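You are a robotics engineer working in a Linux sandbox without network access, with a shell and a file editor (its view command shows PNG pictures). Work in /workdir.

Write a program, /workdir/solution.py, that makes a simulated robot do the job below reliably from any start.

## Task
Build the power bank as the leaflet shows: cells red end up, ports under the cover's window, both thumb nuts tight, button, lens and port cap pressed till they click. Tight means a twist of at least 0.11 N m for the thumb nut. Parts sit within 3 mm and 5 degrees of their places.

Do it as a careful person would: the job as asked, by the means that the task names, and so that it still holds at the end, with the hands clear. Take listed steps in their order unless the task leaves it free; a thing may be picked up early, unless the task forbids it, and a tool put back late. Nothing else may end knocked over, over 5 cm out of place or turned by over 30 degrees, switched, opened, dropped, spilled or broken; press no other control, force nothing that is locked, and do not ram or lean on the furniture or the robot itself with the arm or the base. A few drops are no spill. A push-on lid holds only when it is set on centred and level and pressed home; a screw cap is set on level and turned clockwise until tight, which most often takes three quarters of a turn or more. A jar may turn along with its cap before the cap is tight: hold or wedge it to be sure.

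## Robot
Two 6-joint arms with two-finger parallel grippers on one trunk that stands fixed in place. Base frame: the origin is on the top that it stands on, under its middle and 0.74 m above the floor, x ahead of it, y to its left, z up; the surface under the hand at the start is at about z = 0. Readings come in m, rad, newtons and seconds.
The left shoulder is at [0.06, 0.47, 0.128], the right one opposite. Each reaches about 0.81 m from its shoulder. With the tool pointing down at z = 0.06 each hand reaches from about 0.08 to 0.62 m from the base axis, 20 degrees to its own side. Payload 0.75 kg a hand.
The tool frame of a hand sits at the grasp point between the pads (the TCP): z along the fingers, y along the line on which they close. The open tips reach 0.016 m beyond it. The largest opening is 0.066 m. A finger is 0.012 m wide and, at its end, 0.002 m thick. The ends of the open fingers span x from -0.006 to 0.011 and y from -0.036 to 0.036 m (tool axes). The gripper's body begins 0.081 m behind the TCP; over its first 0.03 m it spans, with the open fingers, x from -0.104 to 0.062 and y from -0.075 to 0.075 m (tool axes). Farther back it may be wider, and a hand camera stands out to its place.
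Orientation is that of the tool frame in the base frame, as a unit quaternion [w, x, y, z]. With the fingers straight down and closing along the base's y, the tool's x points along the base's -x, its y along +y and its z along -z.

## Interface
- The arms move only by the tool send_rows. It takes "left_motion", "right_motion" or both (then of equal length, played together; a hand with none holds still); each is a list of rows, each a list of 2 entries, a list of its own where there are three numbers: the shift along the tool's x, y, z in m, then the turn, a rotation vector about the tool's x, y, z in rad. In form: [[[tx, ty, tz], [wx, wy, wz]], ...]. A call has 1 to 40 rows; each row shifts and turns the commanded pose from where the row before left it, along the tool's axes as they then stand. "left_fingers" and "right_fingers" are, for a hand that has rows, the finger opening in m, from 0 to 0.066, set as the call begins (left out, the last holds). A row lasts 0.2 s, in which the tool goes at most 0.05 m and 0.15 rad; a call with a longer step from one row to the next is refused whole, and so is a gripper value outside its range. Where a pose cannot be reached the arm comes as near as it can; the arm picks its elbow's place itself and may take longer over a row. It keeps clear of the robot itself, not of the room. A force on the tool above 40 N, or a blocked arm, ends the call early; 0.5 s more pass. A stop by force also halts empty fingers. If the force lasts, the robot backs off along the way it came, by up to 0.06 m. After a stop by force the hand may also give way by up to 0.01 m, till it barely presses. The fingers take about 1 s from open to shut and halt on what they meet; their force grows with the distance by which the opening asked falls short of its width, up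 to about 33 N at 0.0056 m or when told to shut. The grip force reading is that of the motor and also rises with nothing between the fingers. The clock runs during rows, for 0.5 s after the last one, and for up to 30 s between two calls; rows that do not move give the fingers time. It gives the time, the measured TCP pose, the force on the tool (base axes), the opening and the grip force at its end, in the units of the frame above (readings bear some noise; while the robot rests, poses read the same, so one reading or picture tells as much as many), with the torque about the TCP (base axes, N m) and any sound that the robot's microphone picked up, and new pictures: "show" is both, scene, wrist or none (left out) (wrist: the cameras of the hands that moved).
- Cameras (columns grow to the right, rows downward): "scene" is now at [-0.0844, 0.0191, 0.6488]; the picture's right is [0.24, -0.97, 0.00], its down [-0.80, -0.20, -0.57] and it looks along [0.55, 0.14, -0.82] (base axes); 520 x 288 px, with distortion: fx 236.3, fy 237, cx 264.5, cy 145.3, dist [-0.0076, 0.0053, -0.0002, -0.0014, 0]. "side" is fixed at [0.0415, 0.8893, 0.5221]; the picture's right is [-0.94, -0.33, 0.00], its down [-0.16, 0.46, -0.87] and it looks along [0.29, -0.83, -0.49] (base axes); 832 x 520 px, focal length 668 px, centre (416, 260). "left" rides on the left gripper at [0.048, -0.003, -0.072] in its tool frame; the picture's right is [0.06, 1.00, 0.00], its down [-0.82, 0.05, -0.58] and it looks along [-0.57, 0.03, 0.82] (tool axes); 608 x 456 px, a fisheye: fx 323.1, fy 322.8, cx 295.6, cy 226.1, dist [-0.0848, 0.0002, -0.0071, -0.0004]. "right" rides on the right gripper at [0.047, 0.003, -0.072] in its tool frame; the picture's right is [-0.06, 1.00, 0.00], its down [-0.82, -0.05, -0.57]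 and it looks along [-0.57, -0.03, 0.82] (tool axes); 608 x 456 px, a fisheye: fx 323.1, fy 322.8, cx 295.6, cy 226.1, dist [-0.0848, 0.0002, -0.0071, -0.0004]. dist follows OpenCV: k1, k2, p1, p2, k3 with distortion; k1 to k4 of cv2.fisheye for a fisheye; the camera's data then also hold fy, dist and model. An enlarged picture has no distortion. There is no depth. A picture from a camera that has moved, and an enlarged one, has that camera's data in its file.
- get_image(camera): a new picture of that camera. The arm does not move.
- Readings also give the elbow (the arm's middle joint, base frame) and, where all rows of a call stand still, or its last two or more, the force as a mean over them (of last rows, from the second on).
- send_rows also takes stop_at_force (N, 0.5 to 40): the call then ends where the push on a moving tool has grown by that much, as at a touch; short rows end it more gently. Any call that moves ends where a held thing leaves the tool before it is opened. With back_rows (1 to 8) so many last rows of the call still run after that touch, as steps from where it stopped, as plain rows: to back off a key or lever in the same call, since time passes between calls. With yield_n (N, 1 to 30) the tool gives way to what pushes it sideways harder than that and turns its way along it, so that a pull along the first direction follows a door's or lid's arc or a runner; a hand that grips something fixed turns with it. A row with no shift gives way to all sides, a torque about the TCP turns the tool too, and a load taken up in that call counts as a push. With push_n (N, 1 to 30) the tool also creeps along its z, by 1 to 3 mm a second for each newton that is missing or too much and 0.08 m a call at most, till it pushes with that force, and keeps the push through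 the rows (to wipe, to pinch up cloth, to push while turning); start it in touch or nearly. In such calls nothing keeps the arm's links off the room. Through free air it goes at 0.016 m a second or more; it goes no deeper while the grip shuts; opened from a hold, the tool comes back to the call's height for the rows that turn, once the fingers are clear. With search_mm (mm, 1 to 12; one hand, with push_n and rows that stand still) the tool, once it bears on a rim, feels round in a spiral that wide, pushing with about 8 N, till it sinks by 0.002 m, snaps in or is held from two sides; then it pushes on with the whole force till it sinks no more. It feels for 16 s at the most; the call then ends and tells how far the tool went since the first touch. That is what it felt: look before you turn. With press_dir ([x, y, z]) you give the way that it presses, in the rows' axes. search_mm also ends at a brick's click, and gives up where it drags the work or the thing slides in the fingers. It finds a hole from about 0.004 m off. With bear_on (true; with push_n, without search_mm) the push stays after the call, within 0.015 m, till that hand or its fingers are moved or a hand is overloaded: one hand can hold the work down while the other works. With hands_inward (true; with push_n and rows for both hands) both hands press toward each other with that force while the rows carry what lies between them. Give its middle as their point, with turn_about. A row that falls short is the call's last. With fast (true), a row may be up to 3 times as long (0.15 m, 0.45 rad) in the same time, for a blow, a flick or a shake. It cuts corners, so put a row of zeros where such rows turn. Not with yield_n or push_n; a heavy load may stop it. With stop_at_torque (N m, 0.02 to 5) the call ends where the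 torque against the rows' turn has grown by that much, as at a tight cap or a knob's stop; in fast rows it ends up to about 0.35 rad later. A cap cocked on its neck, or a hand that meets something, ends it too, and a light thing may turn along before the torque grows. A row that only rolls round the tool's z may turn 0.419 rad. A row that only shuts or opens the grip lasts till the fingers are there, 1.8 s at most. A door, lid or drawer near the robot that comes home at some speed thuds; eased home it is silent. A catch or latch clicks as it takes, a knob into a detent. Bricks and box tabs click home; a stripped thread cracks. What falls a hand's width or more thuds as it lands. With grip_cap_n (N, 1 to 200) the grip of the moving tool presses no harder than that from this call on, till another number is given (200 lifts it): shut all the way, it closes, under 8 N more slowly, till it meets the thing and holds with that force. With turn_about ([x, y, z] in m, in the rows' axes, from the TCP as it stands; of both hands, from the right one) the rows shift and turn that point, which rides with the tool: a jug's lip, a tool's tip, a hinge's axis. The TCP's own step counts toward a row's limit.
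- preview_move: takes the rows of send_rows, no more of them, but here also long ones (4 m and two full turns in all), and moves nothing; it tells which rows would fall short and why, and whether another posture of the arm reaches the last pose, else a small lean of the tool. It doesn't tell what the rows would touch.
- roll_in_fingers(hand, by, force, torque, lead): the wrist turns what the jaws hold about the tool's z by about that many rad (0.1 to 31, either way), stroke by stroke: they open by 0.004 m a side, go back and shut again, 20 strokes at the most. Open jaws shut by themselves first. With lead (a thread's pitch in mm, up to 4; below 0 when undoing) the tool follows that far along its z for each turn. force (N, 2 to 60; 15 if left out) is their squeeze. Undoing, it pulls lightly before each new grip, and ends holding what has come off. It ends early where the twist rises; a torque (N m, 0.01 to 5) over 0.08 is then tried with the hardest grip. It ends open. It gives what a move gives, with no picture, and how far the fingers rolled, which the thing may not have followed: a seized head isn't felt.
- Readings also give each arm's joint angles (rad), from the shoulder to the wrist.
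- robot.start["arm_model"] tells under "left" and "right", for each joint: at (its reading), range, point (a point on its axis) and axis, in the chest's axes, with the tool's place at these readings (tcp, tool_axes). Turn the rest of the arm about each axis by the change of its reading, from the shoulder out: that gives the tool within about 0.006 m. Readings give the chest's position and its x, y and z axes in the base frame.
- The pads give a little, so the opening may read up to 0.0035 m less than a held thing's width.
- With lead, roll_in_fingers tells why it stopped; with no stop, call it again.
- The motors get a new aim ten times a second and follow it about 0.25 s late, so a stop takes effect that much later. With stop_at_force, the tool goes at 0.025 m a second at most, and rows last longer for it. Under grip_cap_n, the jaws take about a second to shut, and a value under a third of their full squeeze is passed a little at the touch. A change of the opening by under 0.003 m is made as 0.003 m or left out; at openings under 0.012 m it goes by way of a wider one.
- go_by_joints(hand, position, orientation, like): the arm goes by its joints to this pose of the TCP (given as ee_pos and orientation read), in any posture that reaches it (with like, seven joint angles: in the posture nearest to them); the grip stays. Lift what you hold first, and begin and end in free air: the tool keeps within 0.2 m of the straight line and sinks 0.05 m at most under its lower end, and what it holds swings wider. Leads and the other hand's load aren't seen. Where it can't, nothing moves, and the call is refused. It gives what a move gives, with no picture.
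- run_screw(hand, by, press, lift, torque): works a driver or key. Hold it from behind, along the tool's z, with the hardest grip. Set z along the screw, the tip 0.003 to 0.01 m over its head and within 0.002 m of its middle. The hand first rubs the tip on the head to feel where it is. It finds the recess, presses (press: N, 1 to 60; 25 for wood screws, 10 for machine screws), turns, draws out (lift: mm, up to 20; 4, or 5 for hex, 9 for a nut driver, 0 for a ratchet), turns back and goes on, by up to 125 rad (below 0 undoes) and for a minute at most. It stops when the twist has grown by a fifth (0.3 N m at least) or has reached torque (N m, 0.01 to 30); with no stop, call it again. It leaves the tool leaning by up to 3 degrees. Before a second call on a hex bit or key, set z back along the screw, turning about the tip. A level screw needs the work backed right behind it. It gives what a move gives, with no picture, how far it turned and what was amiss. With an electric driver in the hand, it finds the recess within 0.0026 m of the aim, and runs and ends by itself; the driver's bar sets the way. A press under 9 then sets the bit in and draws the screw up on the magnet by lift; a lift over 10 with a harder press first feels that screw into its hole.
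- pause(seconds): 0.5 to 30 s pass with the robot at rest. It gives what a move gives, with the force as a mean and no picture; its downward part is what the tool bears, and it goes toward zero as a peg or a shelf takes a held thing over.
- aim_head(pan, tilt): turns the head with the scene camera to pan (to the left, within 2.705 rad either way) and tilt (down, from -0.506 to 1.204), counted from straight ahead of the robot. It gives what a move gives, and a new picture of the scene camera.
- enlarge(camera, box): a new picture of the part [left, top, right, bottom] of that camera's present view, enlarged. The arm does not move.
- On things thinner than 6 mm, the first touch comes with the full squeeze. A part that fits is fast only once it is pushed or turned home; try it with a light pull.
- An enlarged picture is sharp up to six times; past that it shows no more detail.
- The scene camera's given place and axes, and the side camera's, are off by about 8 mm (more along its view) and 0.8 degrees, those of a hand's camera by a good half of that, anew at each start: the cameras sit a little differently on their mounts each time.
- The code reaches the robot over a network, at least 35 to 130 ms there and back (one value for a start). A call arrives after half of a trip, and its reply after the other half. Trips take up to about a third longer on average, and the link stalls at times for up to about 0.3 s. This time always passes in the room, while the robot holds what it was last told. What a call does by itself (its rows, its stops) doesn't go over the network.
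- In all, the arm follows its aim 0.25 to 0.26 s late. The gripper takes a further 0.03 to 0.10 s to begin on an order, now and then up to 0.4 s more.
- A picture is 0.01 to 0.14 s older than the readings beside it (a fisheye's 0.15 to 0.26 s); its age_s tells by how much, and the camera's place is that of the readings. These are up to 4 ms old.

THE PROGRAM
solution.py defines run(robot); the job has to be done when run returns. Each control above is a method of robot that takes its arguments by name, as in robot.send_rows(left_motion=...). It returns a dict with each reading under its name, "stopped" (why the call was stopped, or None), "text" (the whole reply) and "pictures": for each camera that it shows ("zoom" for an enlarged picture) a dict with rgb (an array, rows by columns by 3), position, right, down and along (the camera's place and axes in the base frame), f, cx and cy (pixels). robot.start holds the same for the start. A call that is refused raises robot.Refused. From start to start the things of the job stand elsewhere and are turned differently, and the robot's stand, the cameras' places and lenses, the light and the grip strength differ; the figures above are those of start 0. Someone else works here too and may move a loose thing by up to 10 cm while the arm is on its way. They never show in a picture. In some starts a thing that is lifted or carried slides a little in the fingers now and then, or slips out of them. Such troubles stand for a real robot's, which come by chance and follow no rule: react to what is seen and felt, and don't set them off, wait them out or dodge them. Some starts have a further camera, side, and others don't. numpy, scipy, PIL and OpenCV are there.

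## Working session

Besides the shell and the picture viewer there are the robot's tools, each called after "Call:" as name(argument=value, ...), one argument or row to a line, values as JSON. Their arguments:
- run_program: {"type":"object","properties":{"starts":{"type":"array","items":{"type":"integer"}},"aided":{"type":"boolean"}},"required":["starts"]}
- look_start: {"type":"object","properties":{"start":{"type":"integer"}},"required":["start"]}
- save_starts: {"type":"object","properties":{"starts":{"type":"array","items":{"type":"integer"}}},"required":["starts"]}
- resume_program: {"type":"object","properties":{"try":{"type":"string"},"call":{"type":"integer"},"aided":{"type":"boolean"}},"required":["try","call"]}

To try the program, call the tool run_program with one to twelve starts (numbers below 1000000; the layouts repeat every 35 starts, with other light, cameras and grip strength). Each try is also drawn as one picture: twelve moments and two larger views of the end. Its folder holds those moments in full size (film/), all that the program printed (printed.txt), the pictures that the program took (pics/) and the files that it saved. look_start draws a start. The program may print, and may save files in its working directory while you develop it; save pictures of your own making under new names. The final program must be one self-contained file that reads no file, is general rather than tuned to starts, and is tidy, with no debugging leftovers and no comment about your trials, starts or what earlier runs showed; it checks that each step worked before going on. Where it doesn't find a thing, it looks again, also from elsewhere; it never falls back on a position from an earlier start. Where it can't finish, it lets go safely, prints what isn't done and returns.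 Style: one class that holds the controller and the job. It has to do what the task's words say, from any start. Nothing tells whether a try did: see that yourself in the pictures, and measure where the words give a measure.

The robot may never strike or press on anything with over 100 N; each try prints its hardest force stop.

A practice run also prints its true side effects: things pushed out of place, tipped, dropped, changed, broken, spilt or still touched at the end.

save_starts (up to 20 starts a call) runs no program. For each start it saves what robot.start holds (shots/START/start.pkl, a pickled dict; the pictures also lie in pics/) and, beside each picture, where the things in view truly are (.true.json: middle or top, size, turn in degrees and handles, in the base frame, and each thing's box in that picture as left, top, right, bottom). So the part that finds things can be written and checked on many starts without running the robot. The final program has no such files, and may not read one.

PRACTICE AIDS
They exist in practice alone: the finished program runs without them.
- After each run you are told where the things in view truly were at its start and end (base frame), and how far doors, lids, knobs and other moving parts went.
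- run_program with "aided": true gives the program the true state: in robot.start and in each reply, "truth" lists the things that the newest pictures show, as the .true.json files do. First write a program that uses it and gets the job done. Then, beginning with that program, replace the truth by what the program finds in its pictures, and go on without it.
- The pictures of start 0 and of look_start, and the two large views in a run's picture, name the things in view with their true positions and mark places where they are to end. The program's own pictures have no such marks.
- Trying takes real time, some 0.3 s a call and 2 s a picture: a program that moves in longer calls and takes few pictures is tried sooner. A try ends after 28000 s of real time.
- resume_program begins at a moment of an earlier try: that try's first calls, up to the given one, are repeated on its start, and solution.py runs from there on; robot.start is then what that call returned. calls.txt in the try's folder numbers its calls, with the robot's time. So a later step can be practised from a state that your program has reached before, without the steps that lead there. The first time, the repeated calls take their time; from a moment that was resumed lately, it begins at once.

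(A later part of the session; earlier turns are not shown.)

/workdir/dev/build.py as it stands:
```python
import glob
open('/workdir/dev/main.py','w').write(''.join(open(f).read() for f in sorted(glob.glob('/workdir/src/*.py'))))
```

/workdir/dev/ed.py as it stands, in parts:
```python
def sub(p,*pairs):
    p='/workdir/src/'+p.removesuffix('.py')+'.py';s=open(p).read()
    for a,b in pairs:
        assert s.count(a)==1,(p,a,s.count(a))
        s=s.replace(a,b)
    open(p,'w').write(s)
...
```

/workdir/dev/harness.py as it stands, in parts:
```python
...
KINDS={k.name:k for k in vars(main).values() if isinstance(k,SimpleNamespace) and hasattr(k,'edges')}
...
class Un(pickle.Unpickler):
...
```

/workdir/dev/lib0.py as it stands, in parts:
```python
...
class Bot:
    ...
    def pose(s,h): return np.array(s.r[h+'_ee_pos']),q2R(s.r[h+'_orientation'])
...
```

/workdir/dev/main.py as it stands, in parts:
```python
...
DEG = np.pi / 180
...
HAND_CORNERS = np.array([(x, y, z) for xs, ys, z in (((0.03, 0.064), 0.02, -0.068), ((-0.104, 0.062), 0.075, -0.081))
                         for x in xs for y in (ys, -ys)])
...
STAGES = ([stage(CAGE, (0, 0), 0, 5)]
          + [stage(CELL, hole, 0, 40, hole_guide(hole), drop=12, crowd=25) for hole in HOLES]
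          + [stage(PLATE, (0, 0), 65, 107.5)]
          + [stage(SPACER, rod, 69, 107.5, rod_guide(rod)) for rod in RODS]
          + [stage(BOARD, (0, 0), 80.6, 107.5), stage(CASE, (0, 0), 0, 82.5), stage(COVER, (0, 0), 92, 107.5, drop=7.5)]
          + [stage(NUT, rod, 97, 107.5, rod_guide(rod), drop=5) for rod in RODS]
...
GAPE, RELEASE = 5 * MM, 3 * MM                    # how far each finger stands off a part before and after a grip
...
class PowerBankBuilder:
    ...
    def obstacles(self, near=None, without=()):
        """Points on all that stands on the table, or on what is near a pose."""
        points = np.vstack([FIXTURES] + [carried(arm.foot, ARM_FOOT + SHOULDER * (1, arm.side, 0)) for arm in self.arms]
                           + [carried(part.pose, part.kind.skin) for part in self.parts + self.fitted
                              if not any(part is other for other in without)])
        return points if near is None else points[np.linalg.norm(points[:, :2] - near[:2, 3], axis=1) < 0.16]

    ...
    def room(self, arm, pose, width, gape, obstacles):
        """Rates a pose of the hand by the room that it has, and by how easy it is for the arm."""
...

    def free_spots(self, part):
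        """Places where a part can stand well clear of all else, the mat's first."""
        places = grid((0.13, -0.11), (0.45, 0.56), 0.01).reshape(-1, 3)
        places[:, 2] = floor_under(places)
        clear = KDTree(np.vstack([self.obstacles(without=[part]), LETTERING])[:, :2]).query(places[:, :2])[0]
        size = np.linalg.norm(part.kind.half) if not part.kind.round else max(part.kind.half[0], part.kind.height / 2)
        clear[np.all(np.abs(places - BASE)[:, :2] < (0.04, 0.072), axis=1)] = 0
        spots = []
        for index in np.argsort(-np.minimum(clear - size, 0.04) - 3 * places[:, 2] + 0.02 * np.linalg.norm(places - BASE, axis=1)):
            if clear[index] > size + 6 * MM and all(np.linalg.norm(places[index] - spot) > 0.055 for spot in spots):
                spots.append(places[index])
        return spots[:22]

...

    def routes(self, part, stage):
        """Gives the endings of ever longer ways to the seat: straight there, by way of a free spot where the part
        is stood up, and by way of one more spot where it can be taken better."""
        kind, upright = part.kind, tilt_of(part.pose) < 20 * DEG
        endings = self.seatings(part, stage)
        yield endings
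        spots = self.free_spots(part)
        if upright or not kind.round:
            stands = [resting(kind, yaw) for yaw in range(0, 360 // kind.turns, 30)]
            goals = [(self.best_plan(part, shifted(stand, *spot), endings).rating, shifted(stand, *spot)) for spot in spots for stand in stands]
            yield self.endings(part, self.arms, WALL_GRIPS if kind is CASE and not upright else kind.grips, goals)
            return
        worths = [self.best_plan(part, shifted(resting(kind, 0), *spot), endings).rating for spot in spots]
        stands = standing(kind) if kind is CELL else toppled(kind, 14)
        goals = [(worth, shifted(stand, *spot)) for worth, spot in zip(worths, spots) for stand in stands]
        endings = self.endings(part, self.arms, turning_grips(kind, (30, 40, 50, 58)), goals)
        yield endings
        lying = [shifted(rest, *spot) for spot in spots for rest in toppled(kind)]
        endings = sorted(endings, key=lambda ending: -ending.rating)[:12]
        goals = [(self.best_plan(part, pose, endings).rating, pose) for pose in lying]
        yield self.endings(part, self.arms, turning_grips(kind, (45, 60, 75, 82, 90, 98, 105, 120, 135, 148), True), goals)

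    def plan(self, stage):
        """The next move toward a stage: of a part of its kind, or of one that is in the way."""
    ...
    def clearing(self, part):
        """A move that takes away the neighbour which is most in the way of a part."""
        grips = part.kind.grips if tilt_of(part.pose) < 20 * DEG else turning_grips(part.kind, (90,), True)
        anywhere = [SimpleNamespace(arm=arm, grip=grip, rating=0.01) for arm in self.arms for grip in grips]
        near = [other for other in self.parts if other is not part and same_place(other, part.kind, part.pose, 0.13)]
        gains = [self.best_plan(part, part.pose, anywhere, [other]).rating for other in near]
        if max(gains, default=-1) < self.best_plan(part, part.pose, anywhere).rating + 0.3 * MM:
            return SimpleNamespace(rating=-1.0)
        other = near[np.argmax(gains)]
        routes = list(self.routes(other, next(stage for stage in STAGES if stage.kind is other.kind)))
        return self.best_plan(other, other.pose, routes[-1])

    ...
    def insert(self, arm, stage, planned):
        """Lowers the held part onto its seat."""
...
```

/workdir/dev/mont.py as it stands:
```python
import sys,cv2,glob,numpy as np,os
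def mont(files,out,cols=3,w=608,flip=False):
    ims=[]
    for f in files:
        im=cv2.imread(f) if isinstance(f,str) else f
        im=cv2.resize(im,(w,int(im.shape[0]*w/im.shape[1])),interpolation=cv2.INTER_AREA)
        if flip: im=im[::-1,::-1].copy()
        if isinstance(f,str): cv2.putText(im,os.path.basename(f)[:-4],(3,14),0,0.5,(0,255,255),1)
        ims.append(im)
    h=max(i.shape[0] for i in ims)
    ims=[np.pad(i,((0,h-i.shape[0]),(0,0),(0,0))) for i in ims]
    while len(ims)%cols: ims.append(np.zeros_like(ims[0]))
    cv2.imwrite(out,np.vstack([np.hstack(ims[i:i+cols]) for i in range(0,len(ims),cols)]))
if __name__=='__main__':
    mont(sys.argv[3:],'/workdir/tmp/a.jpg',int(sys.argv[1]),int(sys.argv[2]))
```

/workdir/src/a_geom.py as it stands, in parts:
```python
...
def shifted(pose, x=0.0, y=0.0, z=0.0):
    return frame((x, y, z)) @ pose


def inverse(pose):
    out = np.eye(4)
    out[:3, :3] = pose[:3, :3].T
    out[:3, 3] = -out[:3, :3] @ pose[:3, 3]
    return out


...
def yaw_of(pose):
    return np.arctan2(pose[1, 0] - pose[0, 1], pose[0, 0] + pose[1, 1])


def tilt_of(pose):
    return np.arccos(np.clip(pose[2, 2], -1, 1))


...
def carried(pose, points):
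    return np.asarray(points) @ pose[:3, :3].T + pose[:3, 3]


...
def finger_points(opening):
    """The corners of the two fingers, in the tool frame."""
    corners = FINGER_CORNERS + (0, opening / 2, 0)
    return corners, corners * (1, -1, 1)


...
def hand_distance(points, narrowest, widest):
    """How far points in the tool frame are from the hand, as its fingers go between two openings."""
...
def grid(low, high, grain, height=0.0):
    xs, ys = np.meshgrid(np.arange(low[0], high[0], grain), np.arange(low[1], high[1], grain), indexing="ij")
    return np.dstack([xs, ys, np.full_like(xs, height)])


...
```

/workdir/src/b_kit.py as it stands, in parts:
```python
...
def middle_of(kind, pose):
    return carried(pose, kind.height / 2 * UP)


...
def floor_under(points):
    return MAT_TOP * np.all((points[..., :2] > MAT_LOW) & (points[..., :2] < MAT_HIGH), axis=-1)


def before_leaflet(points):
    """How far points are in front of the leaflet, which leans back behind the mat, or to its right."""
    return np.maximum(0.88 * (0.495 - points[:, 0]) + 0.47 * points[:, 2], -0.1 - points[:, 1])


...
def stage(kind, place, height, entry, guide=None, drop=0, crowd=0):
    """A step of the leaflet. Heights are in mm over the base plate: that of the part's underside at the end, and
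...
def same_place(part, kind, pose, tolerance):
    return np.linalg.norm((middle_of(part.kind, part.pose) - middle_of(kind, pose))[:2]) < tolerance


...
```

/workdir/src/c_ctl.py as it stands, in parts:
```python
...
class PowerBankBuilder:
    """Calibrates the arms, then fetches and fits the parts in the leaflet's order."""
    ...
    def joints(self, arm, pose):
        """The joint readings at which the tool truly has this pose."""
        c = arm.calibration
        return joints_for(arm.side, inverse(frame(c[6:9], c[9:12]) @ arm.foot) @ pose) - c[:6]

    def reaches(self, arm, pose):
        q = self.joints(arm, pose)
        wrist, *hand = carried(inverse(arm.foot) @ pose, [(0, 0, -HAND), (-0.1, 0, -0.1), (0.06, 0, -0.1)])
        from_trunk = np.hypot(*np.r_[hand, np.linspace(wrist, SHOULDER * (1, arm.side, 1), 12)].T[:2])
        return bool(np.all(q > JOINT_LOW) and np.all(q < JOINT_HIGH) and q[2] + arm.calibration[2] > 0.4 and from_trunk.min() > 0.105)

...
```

```bash
cd /workdir; cat src/c_ctl.py src/d_find.py
```

```text
# ---------------------------------------------------------------- the job

# An arm's calibration: joint offsets, the place and turn of its foot, those of its camera's mount.
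CALIBRATION_SPREAD = np.r_[[0.008] * 3, [0.04] * 3, [0.012, 0.012, 0.005], [0.008, 0.008, 0.015], [0.004] * 3, [0.008] * 3]
VIEW_NOISE = np.r_[[0.13 * MM] * 3, [0.0005] * 3]
TRAVEL = 0.19                                     # a tool height above everything on the mat
# Tool poses that show each hand camera the mat: the place, then yaw, lean and tip in degrees.
CALIBRATION_POSES = {
    "left": (((0.31, 0.14, 0.21), 0, -12, 0), ((0.29, 0.15, 0.19), -45, 0, 0), ((0.308, 0.17, 0.17), -90, 0, 0),
             ((0.29, 0.20, 0.18), -90, 25, 0), ((0.30, 0.06, 0.17), -90, 5, 0), ((0.308, 0.10, 0.18), -90, -25, 0),
             ((0.22, 0.14, 0.18), -90, 0, 25), ((0.37, 0.16, 0.18), -90, 0, -25), ((0.30, 0.28, 0.18), -90, -8, 0),
             ((0.308, 0.18, 0.18), 60, -8, 0), ((0.33, 0.27, 0.21), 0, -15, 0)),
    "right": (((0.30, -0.05, 0.20), 0, -12, 0), ((0.26, -0.07, 0.17), 45, 0, 0), ((0.26, -0.11, 0.16), 90, 15, 0),
              ((0.26, -0.03, 0.16), 90, -15, 0), ((0.32, -0.06, 0.16), 90, 0, 22), ((0.19, -0.05, 0.16), 70, 0, -22),
              ((0.22, -0.05, 0.14), 10, 10, 0))}
# Rounds of looks over the table: the arm, the tool's place, its yaw and its leans.
SWEEPS = ([("left", (0.32, y, 0.2), 0, (-24, -4, 16)) for y in (0.48, 0.29, 0.09)] + [("right", (0.32, -0.12, 0.2), 0, (-24, -4, 16))],
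          [("left", (x, y, 0.21), -90, (-20, 15)) for x, y in ((0.39, 0.2), (0.39, 0.45), (0.22, 0.5), (0.19, 0.25), (0.27, 0.05))]
          + [("right", (x, -0.12, 0.2), 90, (-20, 15)) for x in (0.2, 0.38)])
OVERVIEWS = (((-0.005, 0, 0.16), 0, 24), ((0, 0.01, 0.17), -90, 5))      # of the stack: from the base plate, yaw, lean
PARK = (0.33, 0.42, 0.24)                         # from the robot's base, to the arm's own side
SEEK = np.array([(0, 0), (0, 0), (1, 0), (-1, 0), (0, 1), (0, -1)]) * 1.2 * MM      # offsets for a part that does not go in
SLIDES = np.array([(0, 0, -3), (0, 0, -6), (0, 0, -9), (3, 0, -2), (-3, 0, -2), (0, 3, -2), (0, -3, -2), (0, 0, 3)]) * MM
SWINGS = (4, 9, 15, 21, 27, 33, 39, 45)           # degrees; how a part may have slid or swung in the fingers
SHAKE = np.outer((11, -9, 7, -5, 3, 0), (0, 0, 0, 1, 1, 1)) / 1000                 # leaves the wrist amid its friction
STIRS = (0.01, 0.018, 0.026)                      # rad, by which the wrist circles a part that rests on its guide
STROKE = (2.7, -2.3)                              # the last joint's angles between which it turns a nut
STIFFNESS = 260                                   # N m/rad, of shoulder and elbow
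PUSHES = ((14, 21, 27, 32, 42), (21, 32, 50), (26, 55))      # N, for the first, second and third try
CASE_SQUEEZE = 15                                 # N, across its thin walls
TIGHT = 0.11                                      # N m
ROOMY = 1 * MM                                    # the rating of a grip that is good enough
GAPE, RELEASE = 5 * MM, 3 * MM                    # how far each finger stands off a part before and after a grip


class Unfinished(Exception):
    """A step that could not be done."""


class Mishap(Exception):
    """Something went wrong that another try can put right."""


class PowerBankBuilder:
    """Calibrates the arms, then fetches and fits the parts in the leaflet's order."""

    def __init__(self, robot):
        self.robot = robot
        self.left, self.right = self.arms = [
            SimpleNamespace(name=name, side=side, foot=np.eye(4), mount=None, calibration=np.zeros(18), sightings=[],
                            q=None, aim=None, way=np.zeros(6), trim=np.zeros((2, 6)), adrift=False, unanchored=0, rested=True,
                            width=OPEN, force=np.zeros(3), plan=None, held=None, grip_width=0.0, barred=[])
            for name, side in (("left", 1), ("right", -1))]
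        self.parts, self.fitted, self.base, self.clicks = [], [], frame(BASE), 0
        self.read(robot.start)
        for arm in self.arms:
            arm.mount = inverse(forward(arm.side, arm.q)) @ given_pose(self.picture(arm.name))
            self.lose_aim(arm)

    # ---- readings and moves

    def read(self, reply):
        """Takes in a reply. The joint angles are refined by the finer reading of the tool's pose."""
        for arm in self.arms:
            q = np.delete(reply[arm.name + "_joint angles"], 2)
            told = frame(reply[arm.name + "_ee_pos"])
            told[:3, :3] = Rotation.from_quat(np.roll(reply[arm.name + "_orientation"], -1)).as_matrix()
            pose, slope = slopes(lambda joints: forward(arm.side, joints), q)
            weighted = slope.T * np.r_[[1e8] * 3, [1e6] * 3]
            arm.q = q + np.linalg.solve(weighted @ slope + 2e6 * np.eye(6), weighted @ gap(pose, told))
            arm.width = reply[arm.name + "_grip_width"]
            arm.force = np.array(reply[arm.name + "_ft_force"])
        self.clicks += any(word in str(reply.get("heard")) for word in ("snap", "click"))
        return reply

    def tool(self, arm, q=None, calibration=None):
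        """The tool's true pose on the mat."""
        c = arm.calibration if calibration is None else calibration
        return frame(c[6:9], c[9:12]) @ arm.foot @ forward(arm.side, (arm.q if q is None else q) + c[:6])

    def mount(self, arm, calibration=None):
        c = arm.calibration if calibration is None else calibration
        return frame(c[12:15], c[15:]) @ arm.mount

    def joints(self, arm, pose):
        """The joint readings at which the tool truly has this pose."""
        c = arm.calibration
        return joints_for(arm.side, inverse(frame(c[6:9], c[9:12]) @ arm.foot) @ pose) - c[:6]

    def reaches(self, arm, pose):
        q = self.joints(arm, pose)
        wrist, *hand = carried(inverse(arm.foot) @ pose, [(0, 0, -HAND), (-0.1, 0, -0.1), (0.06, 0, -0.1)])
        from_trunk = np.hypot(*np.r_[hand, np.linspace(wrist, SHOULDER * (1, arm.side, 1), 12)].T[:2])
        return bool(np.all(q > JOINT_LOW) and np.all(q < JOINT_HIGH) and q[2] + arm.calibration[2] > 0.4 and from_trunk.min() > 0.105)

    def send(self, arm, aims, fingers=None, **options):
        """Runs the arm through these joint aims, one row each."""
        rows, pose = [], forward(arm.side, arm.aim)
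        for aim in aims:
            target = forward(arm.side, aim)
            change = step(pose, target)
            turn = 0.41 if np.abs(change[:5]).max() < 1e-9 else 0.145
            count = int(max(np.linalg.norm(change[:3]) / 0.048, np.linalg.norm(change[3:]) / turn)) + 1
            stops = [between(pose, target, part / count) for part in range(count + 1)]
            rows += [step(a, b).round(9).reshape(2, 3).tolist() for a, b in zip(stops, stops[1:])]
            pose, arm.aim = target, aim
        if fingers is not None:
            options[arm.name + "_fingers"] = float(np.clip(fingers, 0, OPEN))
        arm.rested, arm.unanchored = False, arm.unanchored + 1
        for first in range(0, len(rows), 40):
            reply = self.read(self.robot.send_rows(**{arm.name + "_motion": rows[first:first + 40]}, **options))
            if reply["stopped"] or "out of reach" in reply["text"]:
                self.lose_aim(arm)
                break
        if arm.held is not None and (arm.width < 0.5 * arm.grip_width or "left the tool" in str(reply["stopped"])):
            arm.held = None
            raise Mishap("it slipped out of the fingers")
        return reply

    def lose_aim(self, arm):
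        """After a move that the robot steered itself, its aim is known only to be near the tool."""
        arm.aim, arm.way, arm.adrift = arm.q.copy(), np.zeros(6), True

    def lag(self, arm, q):
        return friction_lag(arm.side, q, arm.way) + arm.trim[0] + arm.way * arm.trim[1]

    def follow(self, arm, path, free=True, **options):
        """Runs the arm through these joint angles, aiming ahead of them by what friction holds back."""
        aims, last = [], arm.q
        for q in path:
            moved = np.abs(q - last) > 0.0015
            arm.way = np.where(moved, np.sign(q - last), arm.way)
            last = np.where(moved, q, last)
            aims.append(q + self.lag(arm, q))
        moved = np.abs(path[-1] - arm.q) > 0.01
        reply = self.send(arm, aims, **options)
        if free and not arm.adrift and not reply["stopped"]:
            arm.trim += np.array([np.ones(6), arm.way]) * moved * np.clip(path[-1] - arm.q, -0.006, 0.006) * 0.08
        return reply

    def move(self, arm, *poses, pace=0.04, **options):
        """Moves the tool in straight lines through the poses, by pace a row, and eases into the last."""
        path, start = [], self.tool(arm)
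        for pose in poses:
            change = gap(start, pose)
            swing = np.abs(self.joints(arm, pose) - self.joints(arm, start)).max()
            count = int(max(np.linalg.norm(change[:3]) / pace, max(swing, np.linalg.norm(change[3:])) / 0.13)) + 1
            parts = np.arange(1, count + 1) / count
            if pose is poses[-1] and np.linalg.norm(change[:3]) / count > 0.012:
                parts = np.r_[parts[:-1], 1 - 0.3 / count, 1]
            path += [self.joints(arm, self.blend(arm, start, pose, part)) for part in parts]
            start = pose
        return self.follow(arm, path, **options)

    def blend(self, arm, start, end, part):
        """A pose on the way; the wrist turns the way round that its joints allow."""
        first, last = self.joints(arm, start), self.joints(arm, end)
        if np.abs(last - first)[3:].max() < 0.5:
            return between(start, end, part)
        pose = self.tool(arm, first + part * (last - first))
        pose[:3, 3] = start[:3, 3] + part * (end[:3, 3] - start[:3, 3])
        return self.within_reach(arm, pose)

    def anchor(self, arm):
        """In free air, makes the robot's aim a known one again; it creeps a little with every call."""
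        aim = arm.q + self.lag(arm, arm.q)
        pose = forward(arm.side, aim)
        try:
            self.read(self.robot.go_by_joints(
                hand=arm.name, position=pose[:3, 3].tolist(), like=np.insert(arm.q, 2, 0).tolist(),
                orientation=np.roll(Rotation.from_matrix(pose[:3, :3]).as_quat(), 1).tolist()))
            arm.aim, arm.adrift, arm.unanchored = aim, False, 0
        except self.robot.Refused:
            pass

    # ---- pictures

    def picture(self, camera, box=None):
        if box is None:
            return self.robot.get_image(camera=camera)["pictures"][camera]
        return self.robot.enlarge(camera=camera, box=[int(side) for side in box])["pictures"]["zoom"]

    def look(self, arm, box=None):
        """A view of the hand's camera once the arm is at rest, with the fingers masked out."""
        if not arm.rested:
            self.read(self.robot.pause(seconds=0.5))
            arm.rested = True
        mount = self.mount(arm)
        holding = arm.held is not None
        fingers = [carried(inverse(mount), corners) for corners in finger_points(arm.width + holding * 1.5 * MM)]
        view = make_view(self.picture(arm.name, box), self.tool(arm) @ mount, fingers)
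        view.any_step = 0.5 * holding
        return view

    def close_look(self, arm, wide, points):
        """An enlarged view of the points."""
        spots = pixels(wide, points)
        size = np.array(wide.clear.shape[::-1])
        side = np.clip(np.ptp(spots, axis=0).max() + 24, 104, size[1])
        corner = np.clip((spots.min(0) + spots.max(0) - side) / 2, 0, size - side)
        view = self.look(arm, np.r_[corner, corner + side])
        view.centre += 0.5 * view.focal / wide.focal
        return view

    # ---- calibration

    def find_mat(self):
        """Places the mat roughly from the head camera, by its blue and its orange plate."""
        picture = self.picture("scene")
        view, grain, low = make_view(picture, given_pose(picture)), 4 * MM, np.array([-0.05, -0.6])
        colours, shown = mosaic([view], grid(low, (0.75, 0.9), grain, MAT_TOP))
        red, green, blue = np.moveaxis(colours / (colours.sum(2, keepdims=True) + 30), 2, 0)
        evidence = np.where(blue - np.maximum(green, red + 0.06) > 0.04, 1.0, -0.6 * (colours.sum(2) > 170)) * shown
        size = np.round((MAT_HIGH - MAT_LOW) / grain).astype(int)
        best = (0, None)
        for yaw in np.arange(-20, 21, 2) * DEG:
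            template = np.zeros(size + 50, np.float32)
            corners = carried(frame(turn=(0, 0, yaw)), [(x, y, 0) for x, y in ((1, 1), (1, -1), (-1, -1), (-1, 1))]
                              * np.r_[size / 2, 0])[:, :2] + (size + 49) / 2
            cv2.fillConvexPoly(template, np.round(corners[:, ::-1]).astype(np.int32), 1)
            score = cv2.matchTemplate(evidence.astype(np.float32), template, cv2.TM_CCORR) / template.sum()
            if score.max() > best[0]:
                middle = low + (np.array(np.unravel_index(score.argmax(), score.shape)) + (size + 49) / 2) * grain
                best = score.max(), frame((*middle, 0), (0, 0, yaw)) @ frame((*(MAT_LOW + MAT_HIGH) / -2, 0))
        if best[0] < 0.15:
            return False
        guesses = [fit([view], mat_edges, pose, (0.02, 0.02, 0.001, 0.002, 0.002, 0.05), 8 * MM)
                   for pose in scan(view, mat_edges, [best[1]], 0.03)]
        mat = max(guesses, key=lambda guess: guess.share).pose
        for arm in self.arms:
            arm.foot = inverse(frame((*mat[:2, 3], 0), (0, 0, yaw_of(mat))))
        return True

    def solve_calibration(self, arm):
        """Fits the arm's calibration to all its sightings of the mat and gives its covariance."""
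        for _ in range(2):
            information = np.diag(CALIBRATION_SPREAD ** -2)
            pull = -information @ arm.calibration
            for q, camera, weight in arm.sightings:
                pose, slope = slopes(lambda c: self.tool(arm, q, c) @ self.mount(arm, c), arm.calibration)
                miss = gap(pose, camera)
                weight = weight / (1 + miss @ weight @ miss / 30) if len(arm.sightings) > 3 else weight
                information += slope.T @ weight @ slope
                pull += slope.T @ weight @ miss
            arm.calibration = arm.calibration + np.linalg.solve(information, pull)
        return np.linalg.inv(information)

    def sight_mat(self, arm, covariance):
        """Measures the camera's pose against the mat and adds it to the arm's sightings, if the fit is good."""
        view = self.look(arm)
        slope = slopes(lambda c: self.tool(arm, None, c) @ self.mount(arm, c), arm.calibration)[1]
        spread = np.sqrt(np.diag(slope @ covariance @ slope.T)) + VIEW_NOISE
        doubt = 2 * (spread[:3].max() + 0.25 * spread[3:].max())
        pivot = frame((*view.pose[:2, 3], 0))
        model = lambda eye: placed(inverse(pivot), mat_edges(eye + pivot[:3, 3]))
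        starts = [pivot]
        if doubt > 5 * MM:
            turns = [pivot @ frame(turn=(0, 0, yaw)) for yaw in np.array((0, -1.2, 1.2)) * spread[5]]
            starts = scan(view, model, turns, min(doubt, 0.045), 6)
        found = max((fit([view], model, start, (0.02,) * 3 + (0.06,) * 3, min(doubt + 2 * MM, 7 * MM)) for start in starts),
                    key=lambda guess: guess.share * guess.count, default=None)
        if found is None or found.share < 0.5:
            return False
        camera = pivot @ inverse(found.pose) @ view.pose
        lever = np.eye(6)
        lever[:3, 3:] = np.cross(camera[:3, 3] - pivot[:3, 3], np.eye(3))
        scatter = lever @ np.linalg.inv(found.information + np.eye(6)) @ lever.T + np.diag(VIEW_NOISE ** 2)
        arm.sightings.append((arm.q, camera, np.linalg.inv(scatter)))
        return True

    def within_reach(self, arm, pose):
        """The pose, drawn toward the shoulder as far as needed."""
        toward = carried(arm.foot, SHOULDER * (1, arm.side, 1))[:2] - pose[:2, 3]
        for part in np.arange(0, 0.5, 0.01):
            if self.reaches(arm, shifted(pose, *(toward * part))):
                break
        return shifted(pose, *(toward * part))

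    def park(self, arm):
        pose = arm.foot @ tool_pose(np.multiply(PARK, (1, arm.side, 1)), 0)
        if np.linalg.norm(gap(self.tool(arm), pose)[:2]) > 0.05:
            self.hop(arm, pose)

    def column(self, arm, pose, height):
        """Poses that rise from a pose to a height, as straight up as the arm's reach allows."""
        rise = height - pose[2, 3]
        count = int(rise / 0.05) + 1 if rise > 0.01 else 0
        poses = [self.within_reach(arm, shifted(pose, z=rise * (index + 1) / count)) for index in range(count)]
        return poses[-1:] if count and np.allclose(poses[-1][:2, 3], pose[:2, 3]) else poses

    def hop(self, arm, pose, height=TRAVEL, **options):
        """Goes to a pose by way of a safe height."""
        if arm.adrift or arm.unanchored > 25:
            rise = self.column(arm, self.tool(arm), height)
            if rise:
                self.move(arm, *rise)
            self.anchor(arm)
        return self.move(arm, *self.column(arm, self.tool(arm), height), *self.column(arm, pose, height)[::-1], pose, **options)

    def travel(self, arm, pose, height=TRAVEL, **options):
        """The same, with the other arm out of the way."""
        self.park(self.left if arm is self.right else self.right)
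        return self.hop(arm, pose, height, **options)

    def calibrate(self, arm):
        """Shows the camera the mat from all sides."""
        covariance = np.diag(CALIBRATION_SPREAD ** 2)
        for place, *angles in CALIBRATION_POSES[arm.name] * 2:
            if len(arm.sightings) == len(CALIBRATION_POSES[arm.name]):
                break
            self.travel(arm, self.within_reach(arm, tool_pose(place, *np.radians(angles))), height=0.14)
            if self.sight_mat(arm, covariance):
                covariance = self.solve_calibration(arm)
        if len(arm.sightings) < 5:
            raise Unfinished(f"the {arm.name} hand's camera does not find the mat")

    # ---- finding the parts

    def obstacles(self, near=None, without=()):
        """Points on all that stands on the table, or on what is near a pose."""
        points = np.vstack([FIXTURES] + [carried(arm.foot, ARM_FOOT + SHOULDER * (1, arm.side, 0)) for arm in self.arms]
                           + [carried(part.pose, part.kind.skin) for part in self.parts + self.fitted
                              if not any(part is other for other in without)])
        return points if near is None else points[np.linalg.norm(points[:, :2] - near[:2, 3], axis=1) < 0.16]

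    def missing(self, kind):
        """How many parts of a kind are still to be found."""
        return sum(stage.kind is kind for stage in STAGES) - sum(part.kind is kind for part in self.parts + self.fitted)

    def sweep(self, looks):
        views = []
        for name, place, yaw, leans in looks:
            arm = getattr(self, name)
            for lean in leans:
                self.travel(arm, self.within_reach(arm, tool_pose(place, yaw * DEG, lean * DEG)), fingers=OPEN)
                views.append(self.look(arm))
        return views

    def survey(self, sweeps):
        """Finds the loose parts afresh. What is found is masked out before smaller things are sought."""
        views = [view for looks in sweeps for view in self.sweep(looks)]
        floor = grid((0.08, -0.28), (0.53, 0.61), 1.5 * MM)
        floor[..., 2] = floor_under(floor)
        conceal(views, carried(self.base, skin(rectangle(0.03, 0.062), 0, 0)))
        for part in self.fitted:
            conceal(views, carried(part.pose, part.kind.skin))
        known, self.parts = [part for part in self.parts if part.sure], []
        for kind, rests, hue, closely in SOUGHT:
            for pose in candidates(views, kind, rests, hue, floor, self.missing(kind)):
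                if self.missing(kind) and not any(same_place(part, kind, pose, 0.01) for part in self.parts):
                    if closely:
                        part = next((part for part in known if part.kind is kind and same_place(part, kind, pose, 0.003)), None)
                        part = part or self.examine(kind, pose)
                    else:
                        part = loose_part(kind, fit(views, kind.edges, pose, (0.003, 0.003, 0.004, 0.02, 0.02, 0.05), 2.5 * MM))
                    if part and self.missing(part.kind):
                        self.parts.append(part)
                        conceal(views, carried(part.pose, part.kind.skin))
        self.note("survey", "; ".join("%s %.0f %.0f %.0f y%.0f t%.0f" % (p.kind.name, *1000 * middle_of(p.kind, p.pose), yaw_of(p.pose) / DEG, tilt_of(p.pose) / DEG) for p in self.parts))

    def viewpoints(self, middle, headings):
        """Rated poses of either hand that show its camera a place, with nothing in between."""
        points = self.obstacles(frame(middle))
        others = points[np.linalg.norm(points - middle, axis=1) > 0.016]
        others = others[others[:, 2] > middle[2] + 0.008]
        for arm in self.arms:
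            for heading in headings:
                for distance in (0.18, 0.24):
                    pose = tool_pose((0, 0, 0), heading, -4 * DEG)
                    sight = (pose @ arm.mount)[:3, :3] @ (0, 0.12, 1)
                    pose[:3, 3] = middle - distance * sight - (pose @ arm.mount)[:3, 3]
                    room = self.room(arm, pose, OPEN, 0, points)
                    clear = np.linalg.norm(np.cross(others - middle, sight), axis=1).min(initial=0.014)
                    if room > 2 * MM:
                        yield SimpleNamespace(arm=arm, pose=pose, heading=heading, rating=room + clear - 0.02 * distance)

    def examine(self, kind, pose):
        """Looks at a small or fallen part closely from two sides, and gives it as it truly lies, if it is there."""
        middle, views = middle_of(kind, pose), []
        first = np.arctan2(pose[1, 2], pose[0, 2])
        options = list(self.viewpoints(middle, first + np.arange(0, 2 * np.pi, np.pi / 4)))
        pairs = [(a, b) for a in options for b in options if a.arm is b.arm and 1 < (a.heading - b.heading) % (2 * np.pi) < 2.5]
        for option in max(pairs, key=lambda pair: pair[0].rating + pair[1].rating + 0.002 * abs(np.cos(pair[0].heading - first)), default=()):
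            self.travel(option.arm, option.pose, fingers=OPEN)
            views.append(self.close_look(option.arm, self.look(option.arm), middle + (kind.half[1] + kind.height / 2) * np.r_[np.eye(3), -np.eye(3)]))
        return identify(views, kind, pose, self.note) if views else None
```

```bash
cd /workdir; cat dev/harness.py dev/t47.py dev/ed.py; cat runs/048_start0/printed.txt | cut -c1-250
```

```text
import os;os.environ["OMP_NUM_THREADS"]=os.environ["OPENBLAS_NUM_THREADS"]="1"
import pickle,time,sys,traceback,os
import main
from main import *
del run
np.set_printoptions(precision=2,suppress=True,linewidth=200)
KINDS={k.name:k for k in vars(main).values() if isinstance(k,SimpleNamespace) and hasattr(k,'edges')}
class Pk(pickle.Pickler):
    def persistent_id(s,o): return None if not isinstance(o,SimpleNamespace) else o.name if hasattr(o,'edges') else [x is o for x in STAGES].index(True) if hasattr(o,'entry') else None
class Un(pickle.Unpickler):
    def persistent_load(s,n): return KINDS[n] if n in KINDS else STAGES[n]
LOG=sys.stdout if os.getcwd() in('/workdir','/workdir/dev') else open('log.txt','w')
class Proxy:
    def __init__(s,robot,n=0): s._r=robot;s.n=n;s.start=robot.start;s.Refused=robot.Refused;s.log=[];s.last=robot.start;s.clock=robot.start.get('clock',0)
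    def __getattr__(s,name):
        f=getattr(s._r,name)
        def call(**k):
            s.n+=1
            try: r=f(**k)
            except s._r.Refused as e: print('REFUSED',s.n,name,e);raise
            s.log.append((s.n,name,k,{a:b for a,b in r.items() if a!='pictures'}))
            if 'clock' in r: s.last=r;s.clock=r['clock']
            if r['stopped']: print('  [%d] stopped: %s'%(s.n,r['stopped'][:150]),file=LOG)
            odd={a:b for a,b in r.items() if 'sound' in a or 'heard' in a}
            if odd or name in('roll_in_fingers',) or 'push_n' in k: print(s.n,'TEXT',odd,' | '.join(l for l in r['text'].split('\n') if not l.startswith(('left_','right_','chest','head pan'))),file=LOG)
            return r
        return call
class Dev(PowerBankBuilder):
    def __init__(s,robot,state=None):
        s.looks=[];s.moves=[];s.fits=[]
        if state is None: super().__init__(Proxy(robot))
        else:
            n,d=state;s.clicks=0;s.__dict__.update(d);[a.__dict__.setdefault("barred",[]) for a in s.arms];s.robot=Proxy(robot,n)
    def look(s,arm,box=None):
        v=super().look(arm,box);v.n=s.robot.n
        s.looks.append(dict(n=s.robot.n,arm=arm.name,q=arm.q.copy(),width=arm.width,box=box,pose=v.pose,centre=v.centre));return v
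    def send(s,arm,aims,*a,**k):
        q0=arm.q.copy();r=super().send(arm,aims,*a,**k)
        s.moves.append(dict(n=s.robot.n,arm=arm.name,q0=q0,q=arm.q.copy(),aims=np.array(aims),way=arm.way.copy(),trim=arm.trim.copy(),force=arm.force,stopped=r['stopped']));return r
    def note(s,*w):
        print(s.robot.n,*w,file=LOG,flush=True)
        if w[0] in('MISHAP','JAM'): print(s.robot.n,'stage',len(s.fitted),*w)
    def complete(s,stage):
        super().complete(stage);s.checkpoint(str(len(s.fitted)));s.dump()
    def checkpoint(s,name):
        d={k:v for k,v in s.__dict__.items() if k not in('robot','looks','moves','fits')}
        Pk(open(f'ck_{name}.pkl','wb')).dump((s.robot.n,d));print(f'== {name}: call {s.robot.n} clock {s.robot.clock:.0f} cpu {time.process_time():.0f}',file=LOG,flush=True)
    def dump(s):
        Pk(open('dev.pkl','wb')).dump(dict(looks=s.looks,moves=s.moves,fits=s.fits,arms=s.arms,calls=s.robot.log,parts=getattr(s,'parts',[])))
def go(robot,job,state=None):
    b=Dev(robot,Un(open(state,'rb')).load() if state else None);t=time.process_time()
    try: job(b)
    except Exception: print(traceback.format_exc()[-900:])
    finally: b.dump();print('fitted %d cpu %.1f clock %.0f calls %d'%(len(b.fitted),time.process_time()-t,b.robot.clock,b.robot.n))
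def peek(b,arm,target,size,yaw,lean,dist,ang=15,tip=0):
    T=tool_pose((0,0,0),yaw*DEG,lean*DEG,tip*DEG);local=np.array([.048-dist*np.sin(ang*DEG),0,-.072+dist*np.cos(ang*DEG)])
    T[:3,3]=np.array(target)-T[:3,:3]@local;T=b.within_reach(arm,T)
    if np.linalg.norm(T[:2,3]-b.tool(arm)[:2,3])>.1 or abs(b.joints(arm,T)-arm.q)[5]>.5: b.travel(arm,T,height=.17)
    else: b.move(arm,T)
    w=b.look(arm);pts=np.array(target)+np.array([(x,y,z) for x in(-1,1) for y in(-1,1) for z in(-1,1)])*size
    return w,b.close_look(arm,w,pts)

def P(kind,x,y,z,yaw=0): return SimpleNamespace(kind=kind,sure=True,pose=frame((x,y,z),(0,0,yaw*DEG)))
from off import *
n,d=Un(open(f'/workdir/runs/{sys.argv[1]}/ck_{sys.argv[2]}.pkl','rb')).load();b=PowerBankBuilder.__new__(PowerBankBuilder);b.__dict__.update(d);b.note=print
st=STAGES[len(b.fitted)];p=[p for p in b.parts if p.kind is st.kind][0];print(1000*p.pose[:3,3])
ob=b.obstacles(p.pose,[p]);out=[]
for a in b.arms:
 for g in p.kind.grips:
  for each in p.pose@p.kind.alike:
    T=each@g.pose
    if b.reaches(a,T):
        q=b.joints(a,T)+a.calibration[:6];w=g.width+2*GAPE;c=carried(T,np.vstack([*finger_points(w),HAND_CORNERS]))
        out.append((1000*b.room(a,T,g.width,GAPE,ob),a.side,180-tilt_of(T)/DEG,yaw_of(each)/DEG,b.reaches(a,shifted(T,z=.04)),1000*(c[:,2]-floor_under(c)).min(),1000*before_leaflet(c).min(),1000*hand_distance(carried(inverse(T),ob),g.width,w).min(),1000*hand_distance(carried(inverse(T),ob),g.width,w-.004).min(),*q))
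print('room side lean yaw up floor leaflet hand hand3 q')
for o in sorted(out)[::-1][:10]: print(np.array(o))
t=time.time()
try: pl=b.plan(st);print(pl.arm.name,pl.rating*1000,pl.end[:3,3],time.time()-t)
except Mishap as m: print(m)
def sub(p,*pairs):
    p='/workdir/src/'+p.removesuffix('.py')+'.py';s=open(p).read()
    for a,b in pairs:
        assert s.count(a)==1,(p,a,s.count(a))
        s=s.replace(a,b)
    open(p,'w').write(s)
def cut(p,a,b,new):
    p='/workdir/src/'+p.removesuffix('.py')+'.py';s=open(p).read();i=s.index(a);j=s.index(b,i+1) if b else len(s);open(p,'w').write(s[:i]+new+s[j:])
thumb nut from [ 423. -135.   14.] to [([241.0, -149.0, 8.0], 39), ([421.0, -140.0, 14.0], 0)] OK [ 0.  0.  3. -3.  2.  0.] 283
port cap from [376. 161.  16.] to [([378.0, 183.0, 16.0], 0)] OK [ 0.  0.  1. -1. -0. -7.] 389
cage from [456. 183.  28.] to [([456.0, 179.0, 28.0], 0)] OK [  0.  -0.   0. -12.  -1.   2.] 479
board from [331.  10.  21.] to [([337.0, 10.0, 21.0], 0)] OK [ 0. -0.  3. -7. -1. -5.] 555
cover from [418.  11.  23.] to [([441.0, 17.0, 19.0], 17)] [606 there is no room for the fingers] [698 there is no room for the fingers] gave up 698
plate from [251.  10.  22.] to [([240.0, 10.0, 22.0], 0)] OK [  0.  -0.   3.  -3. -10.  -9.] 790
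button from [431. -92.  14.] to [([420.0, -84.0, 14.0], 90)] OK [ 0. -0.  1.  7.  1.  0.] 954
fitted 0 cpu 186.4 clock 1412 calls 954
```

```bash
cd /workdir; python3 - <<'E'
import sys;sys.path.insert(0,'dev')
from ed import *
sub('e_plan',
('''    def free_spots(self, part):
        """Places where a part can stand well clear of all else, the mat's first."""
        places = grid((0.13, -0.11), (0.45, 0.56), 0.01).reshape(-1, 3)
''','''    def free_spots(self, part, shunned=None):
        """Places where a part can stand well clear of all else, the mat's first, and not next to a shunned part."""
        places = grid((0.13, -0.11), (0.45, 0.56), 0.01).reshape(-1, 3)
        if shunned:
            places = places[np.linalg.norm((places - middle_of(shunned.kind, shunned.pose))[:, :2], axis=1) > NEXT_TO + 0.005]
'''),
('def routes(self, part, stage):','def routes(self, part, stage, shunned=None):'),
('        spots = self.free_spots(part)\n','        spots = self.free_spots(part, shunned)\n'),
('same_place(other, part.kind, part.pose, 0.13)]','same_place(other, part.kind, part.pose, NEXT_TO)]'),
('if stage.kind is other.kind)))','if stage.kind is other.kind), part))'))
sub('c_ctl',('GAPE, RELEASE = ','NEXT_TO = 0.13                                    # how near a part may be to be in the way of another\nGAPE, RELEASE = '))
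E
python3 dev/build.py; cat > dev/t60.py <<'E'
from off import *
n,d=Un(open(f'/workdir/runs/{sys.argv[1]}/ck_{sys.argv[2]}.pkl','rb')).load();b=PowerBankBuilder.__new__(PowerBankBuilder);b.__dict__.update(d);b.note=print
kind=[k for k in KINDS.values() if k.name.startswith(sys.argv[3])][0]
st=[s for s in STAGES if s.kind is kind][0];p=[p for p in b.parts if p.kind is st.kind][0];print(1000*p.pose[:3,3],p.pose[:3,:3])
ob=b.obstacles(p.pose,[p]);out=[]
for a in b.arms:
 for g in p.kind.grips:
  for each in p.pose@p.kind.alike:
    T=each@g.pose
    if b.reaches(a,T):
        q=b.joints(a,T)+a.calibration[:6];w=g.width+2*GAPE;c=carried(T,np.vstack([*finger_points(w),HAND_CORNERS]))
        out.append((1000*b.room(a,T,g.width,GAPE,ob),a.side,180-tilt_of(T)/DEG,yaw_of(each)/DEG,b.reaches(a,shifted(T,z=.04)),1000*(c[:,2]-floor_under(c)).min(),1000*before_leaflet(c).min(),1000*hand_distance(carried(inverse(T),ob),g.width,w).min(),1000*hand_distance(carried(inverse(T),ob),g.width,w-.004).min(),*q))
print('room side lean yaw up floor leaflet hand hand3 q')
for o in sorted(out)[::-1][:10]: print(np.array(o))
t=time.time()
try: pl=b.plan(st);print(pl.arm.name,pl.part.kind.name,pl.rating*1000,pl.start[:3,3],pl.end[:3,3],time.time()-t)
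except Mishap as m: print(m)
E
cd dev; python3 t60.py 048_start10 dport port; python3 t60.py 048_start10 dplat plate; python3 t60.py 048_start0 dcove cover
```

```text
[351.24 280.76   8.  ] [[ 0.99 -0.15  0.  ]
 [ 0.15  0.99  0.  ]
 [ 0.    0.    1.  ]]
room side lean yaw up floor leaflet hand hand3 q
[  -2.48    1.      8.   -171.1     1.      7.08  111.84   -1.89   -1.89    0.35    0.04    2.24    0.17    0.8     1.97]
[ -2.6    1.     8.     8.9    1.     7.08 108.58  -2.13  -2.13   0.37   0.04   2.23   0.17   0.8   -1.15]
[-4.63  1.    8.    8.9   1.    7.08 59.43 -4.3  -2.58  0.39  0.16  2.07  0.09  1.03  0.5 ]
[  -4.95    1.      8.   -171.1     1.      7.08  102.97   -4.3    -2.58    0.39    0.14    2.09    0.09    1.03   -2.63]
[ -5.57   1.    16.     8.9    1.     6.78 116.52  -4.76  -4.76   0.28   0.02   2.28   0.38   0.75  -1.39]
[  -7.47    1.     16.   -171.1     1.      6.78   88.72   -6.57   -4.96    0.35    0.22    2.      0.15    1.17   -2.7 ]
[-9.65  1.    0.    8.9   1.    7.5  76.82 -9.56 -9.56  0.43  0.09  2.16  0.    0.89  0.6 ]
[ -10.44    1.      0.   -171.1     1.      7.5   106.31  -10.11  -10.11    0.43    0.08    2.18    0.      0.88    2.17]
[-10.65   1.     0.     8.9    1.     7.5   99.91 -10.5  -10.5    0.45   0.08   2.17   0.     0.89  -0.96]
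[ -10.88    1.      0.   -171.1     1.      7.5   117.32  -10.5   -10.5     0.44    0.08    2.18    0.      0.88   -2.53]
  level [np.float64(-2.0)]
  level [np.float64(-2.0)]
left cage 4.473323145222898 [0.42 0.26 0.01] [0.31 0.55 0.  ] 3.965576171875
[275.05  10.8   16.5 ] [[ 0.92 -0.    0.38]
 [ 0.    1.   -0.  ]
 [-0.38  0.    0.92]]
room side lean yaw up floor leaflet hand hand3 q
[-10.42   1.    22.49   0.04   1.    -3.19 136.21  -7.38  -5.65   0.94   0.64   1.33   0.32   1.42  -0.7 ]
[ -10.42    1.     22.49 -179.96    1.     -3.19  136.21   -7.38   -5.65    0.94    0.64    1.33    0.32    1.42   -0.7 ]
[-10.68   1.    22.49   0.04   1.    -3.19 136.26  -7.38  -5.65   0.94   0.62   1.35   0.32   1.41   2.43]
[ -10.68    1.     22.49 -179.96    1.     -3.19  136.26   -7.38   -5.65    0.94    0.62    1.35    0.32    1.41    2.43]
[-19.29   1.    22.49   0.04   1.    -6.15 135.9   -7.61  -6.91   0.95   0.64   1.34   0.32   1.41  -0.71]
[ -19.55    1.     22.49 -179.96    1.     -6.15  135.95   -7.61   -6.91    0.94    0.63    1.36    0.32    1.4     2.43]
[-21.83   1.    23.84   0.04   1.    -7.   134.35  -7.95  -7.33   0.98   0.72   1.19   0.24   1.57  -0.65]
[-21.86   1.    23.76   0.04   1.    -6.97 135.21  -7.89  -7.35   0.91   0.57   1.47   0.42   1.26  -0.78]
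[ -21.89   -1.     23.84 -179.96    1.     -7.    135.04   -7.95   -7.33    1.04    1.01    0.63    0.4     1.57   -0.52]
[ -22.09    1.     23.76 -179.96    1.     -6.97  134.62  -17.33  -17.33    0.91    0.55    1.5     0.42    1.25    2.35]
  level [np.float64(-10.6)]
  level [np.float64(-11.4)]
there is no room for the fingers
[439.92  17.38  17.05] [[ 0.96 -0.03  0.29]
 [ 0.03  1.    0.03]
 [-0.29 -0.02  0.96]]
room side lean yaw up floor leaflet hand hand3 q
[-18.68   1.    23.75   1.69   1.    -6.2   -0.6   -2.19  -0.54   0.72   1.03   0.59   0.42   1.52  -0.8 ]
[-18.91   1.    23.75   1.69   1.    -6.2   -2.23  -2.19  -0.54   0.71   1.01   0.65   0.42   1.5    2.33]
[-20.71   1.    29.84   1.69   1.    -6.81  -2.81  -2.54  -0.99   0.69   0.91   0.86   0.53   1.31  -0.91]
[-20.91   1.    29.84   1.69   1.    -6.81  -5.68  -2.54  -0.99   0.68   0.9    0.9    0.54   1.3    2.22]
  level [np.float64(-18.2)]
  level [np.float64(-20.3)]
there is no room for the fingers
```

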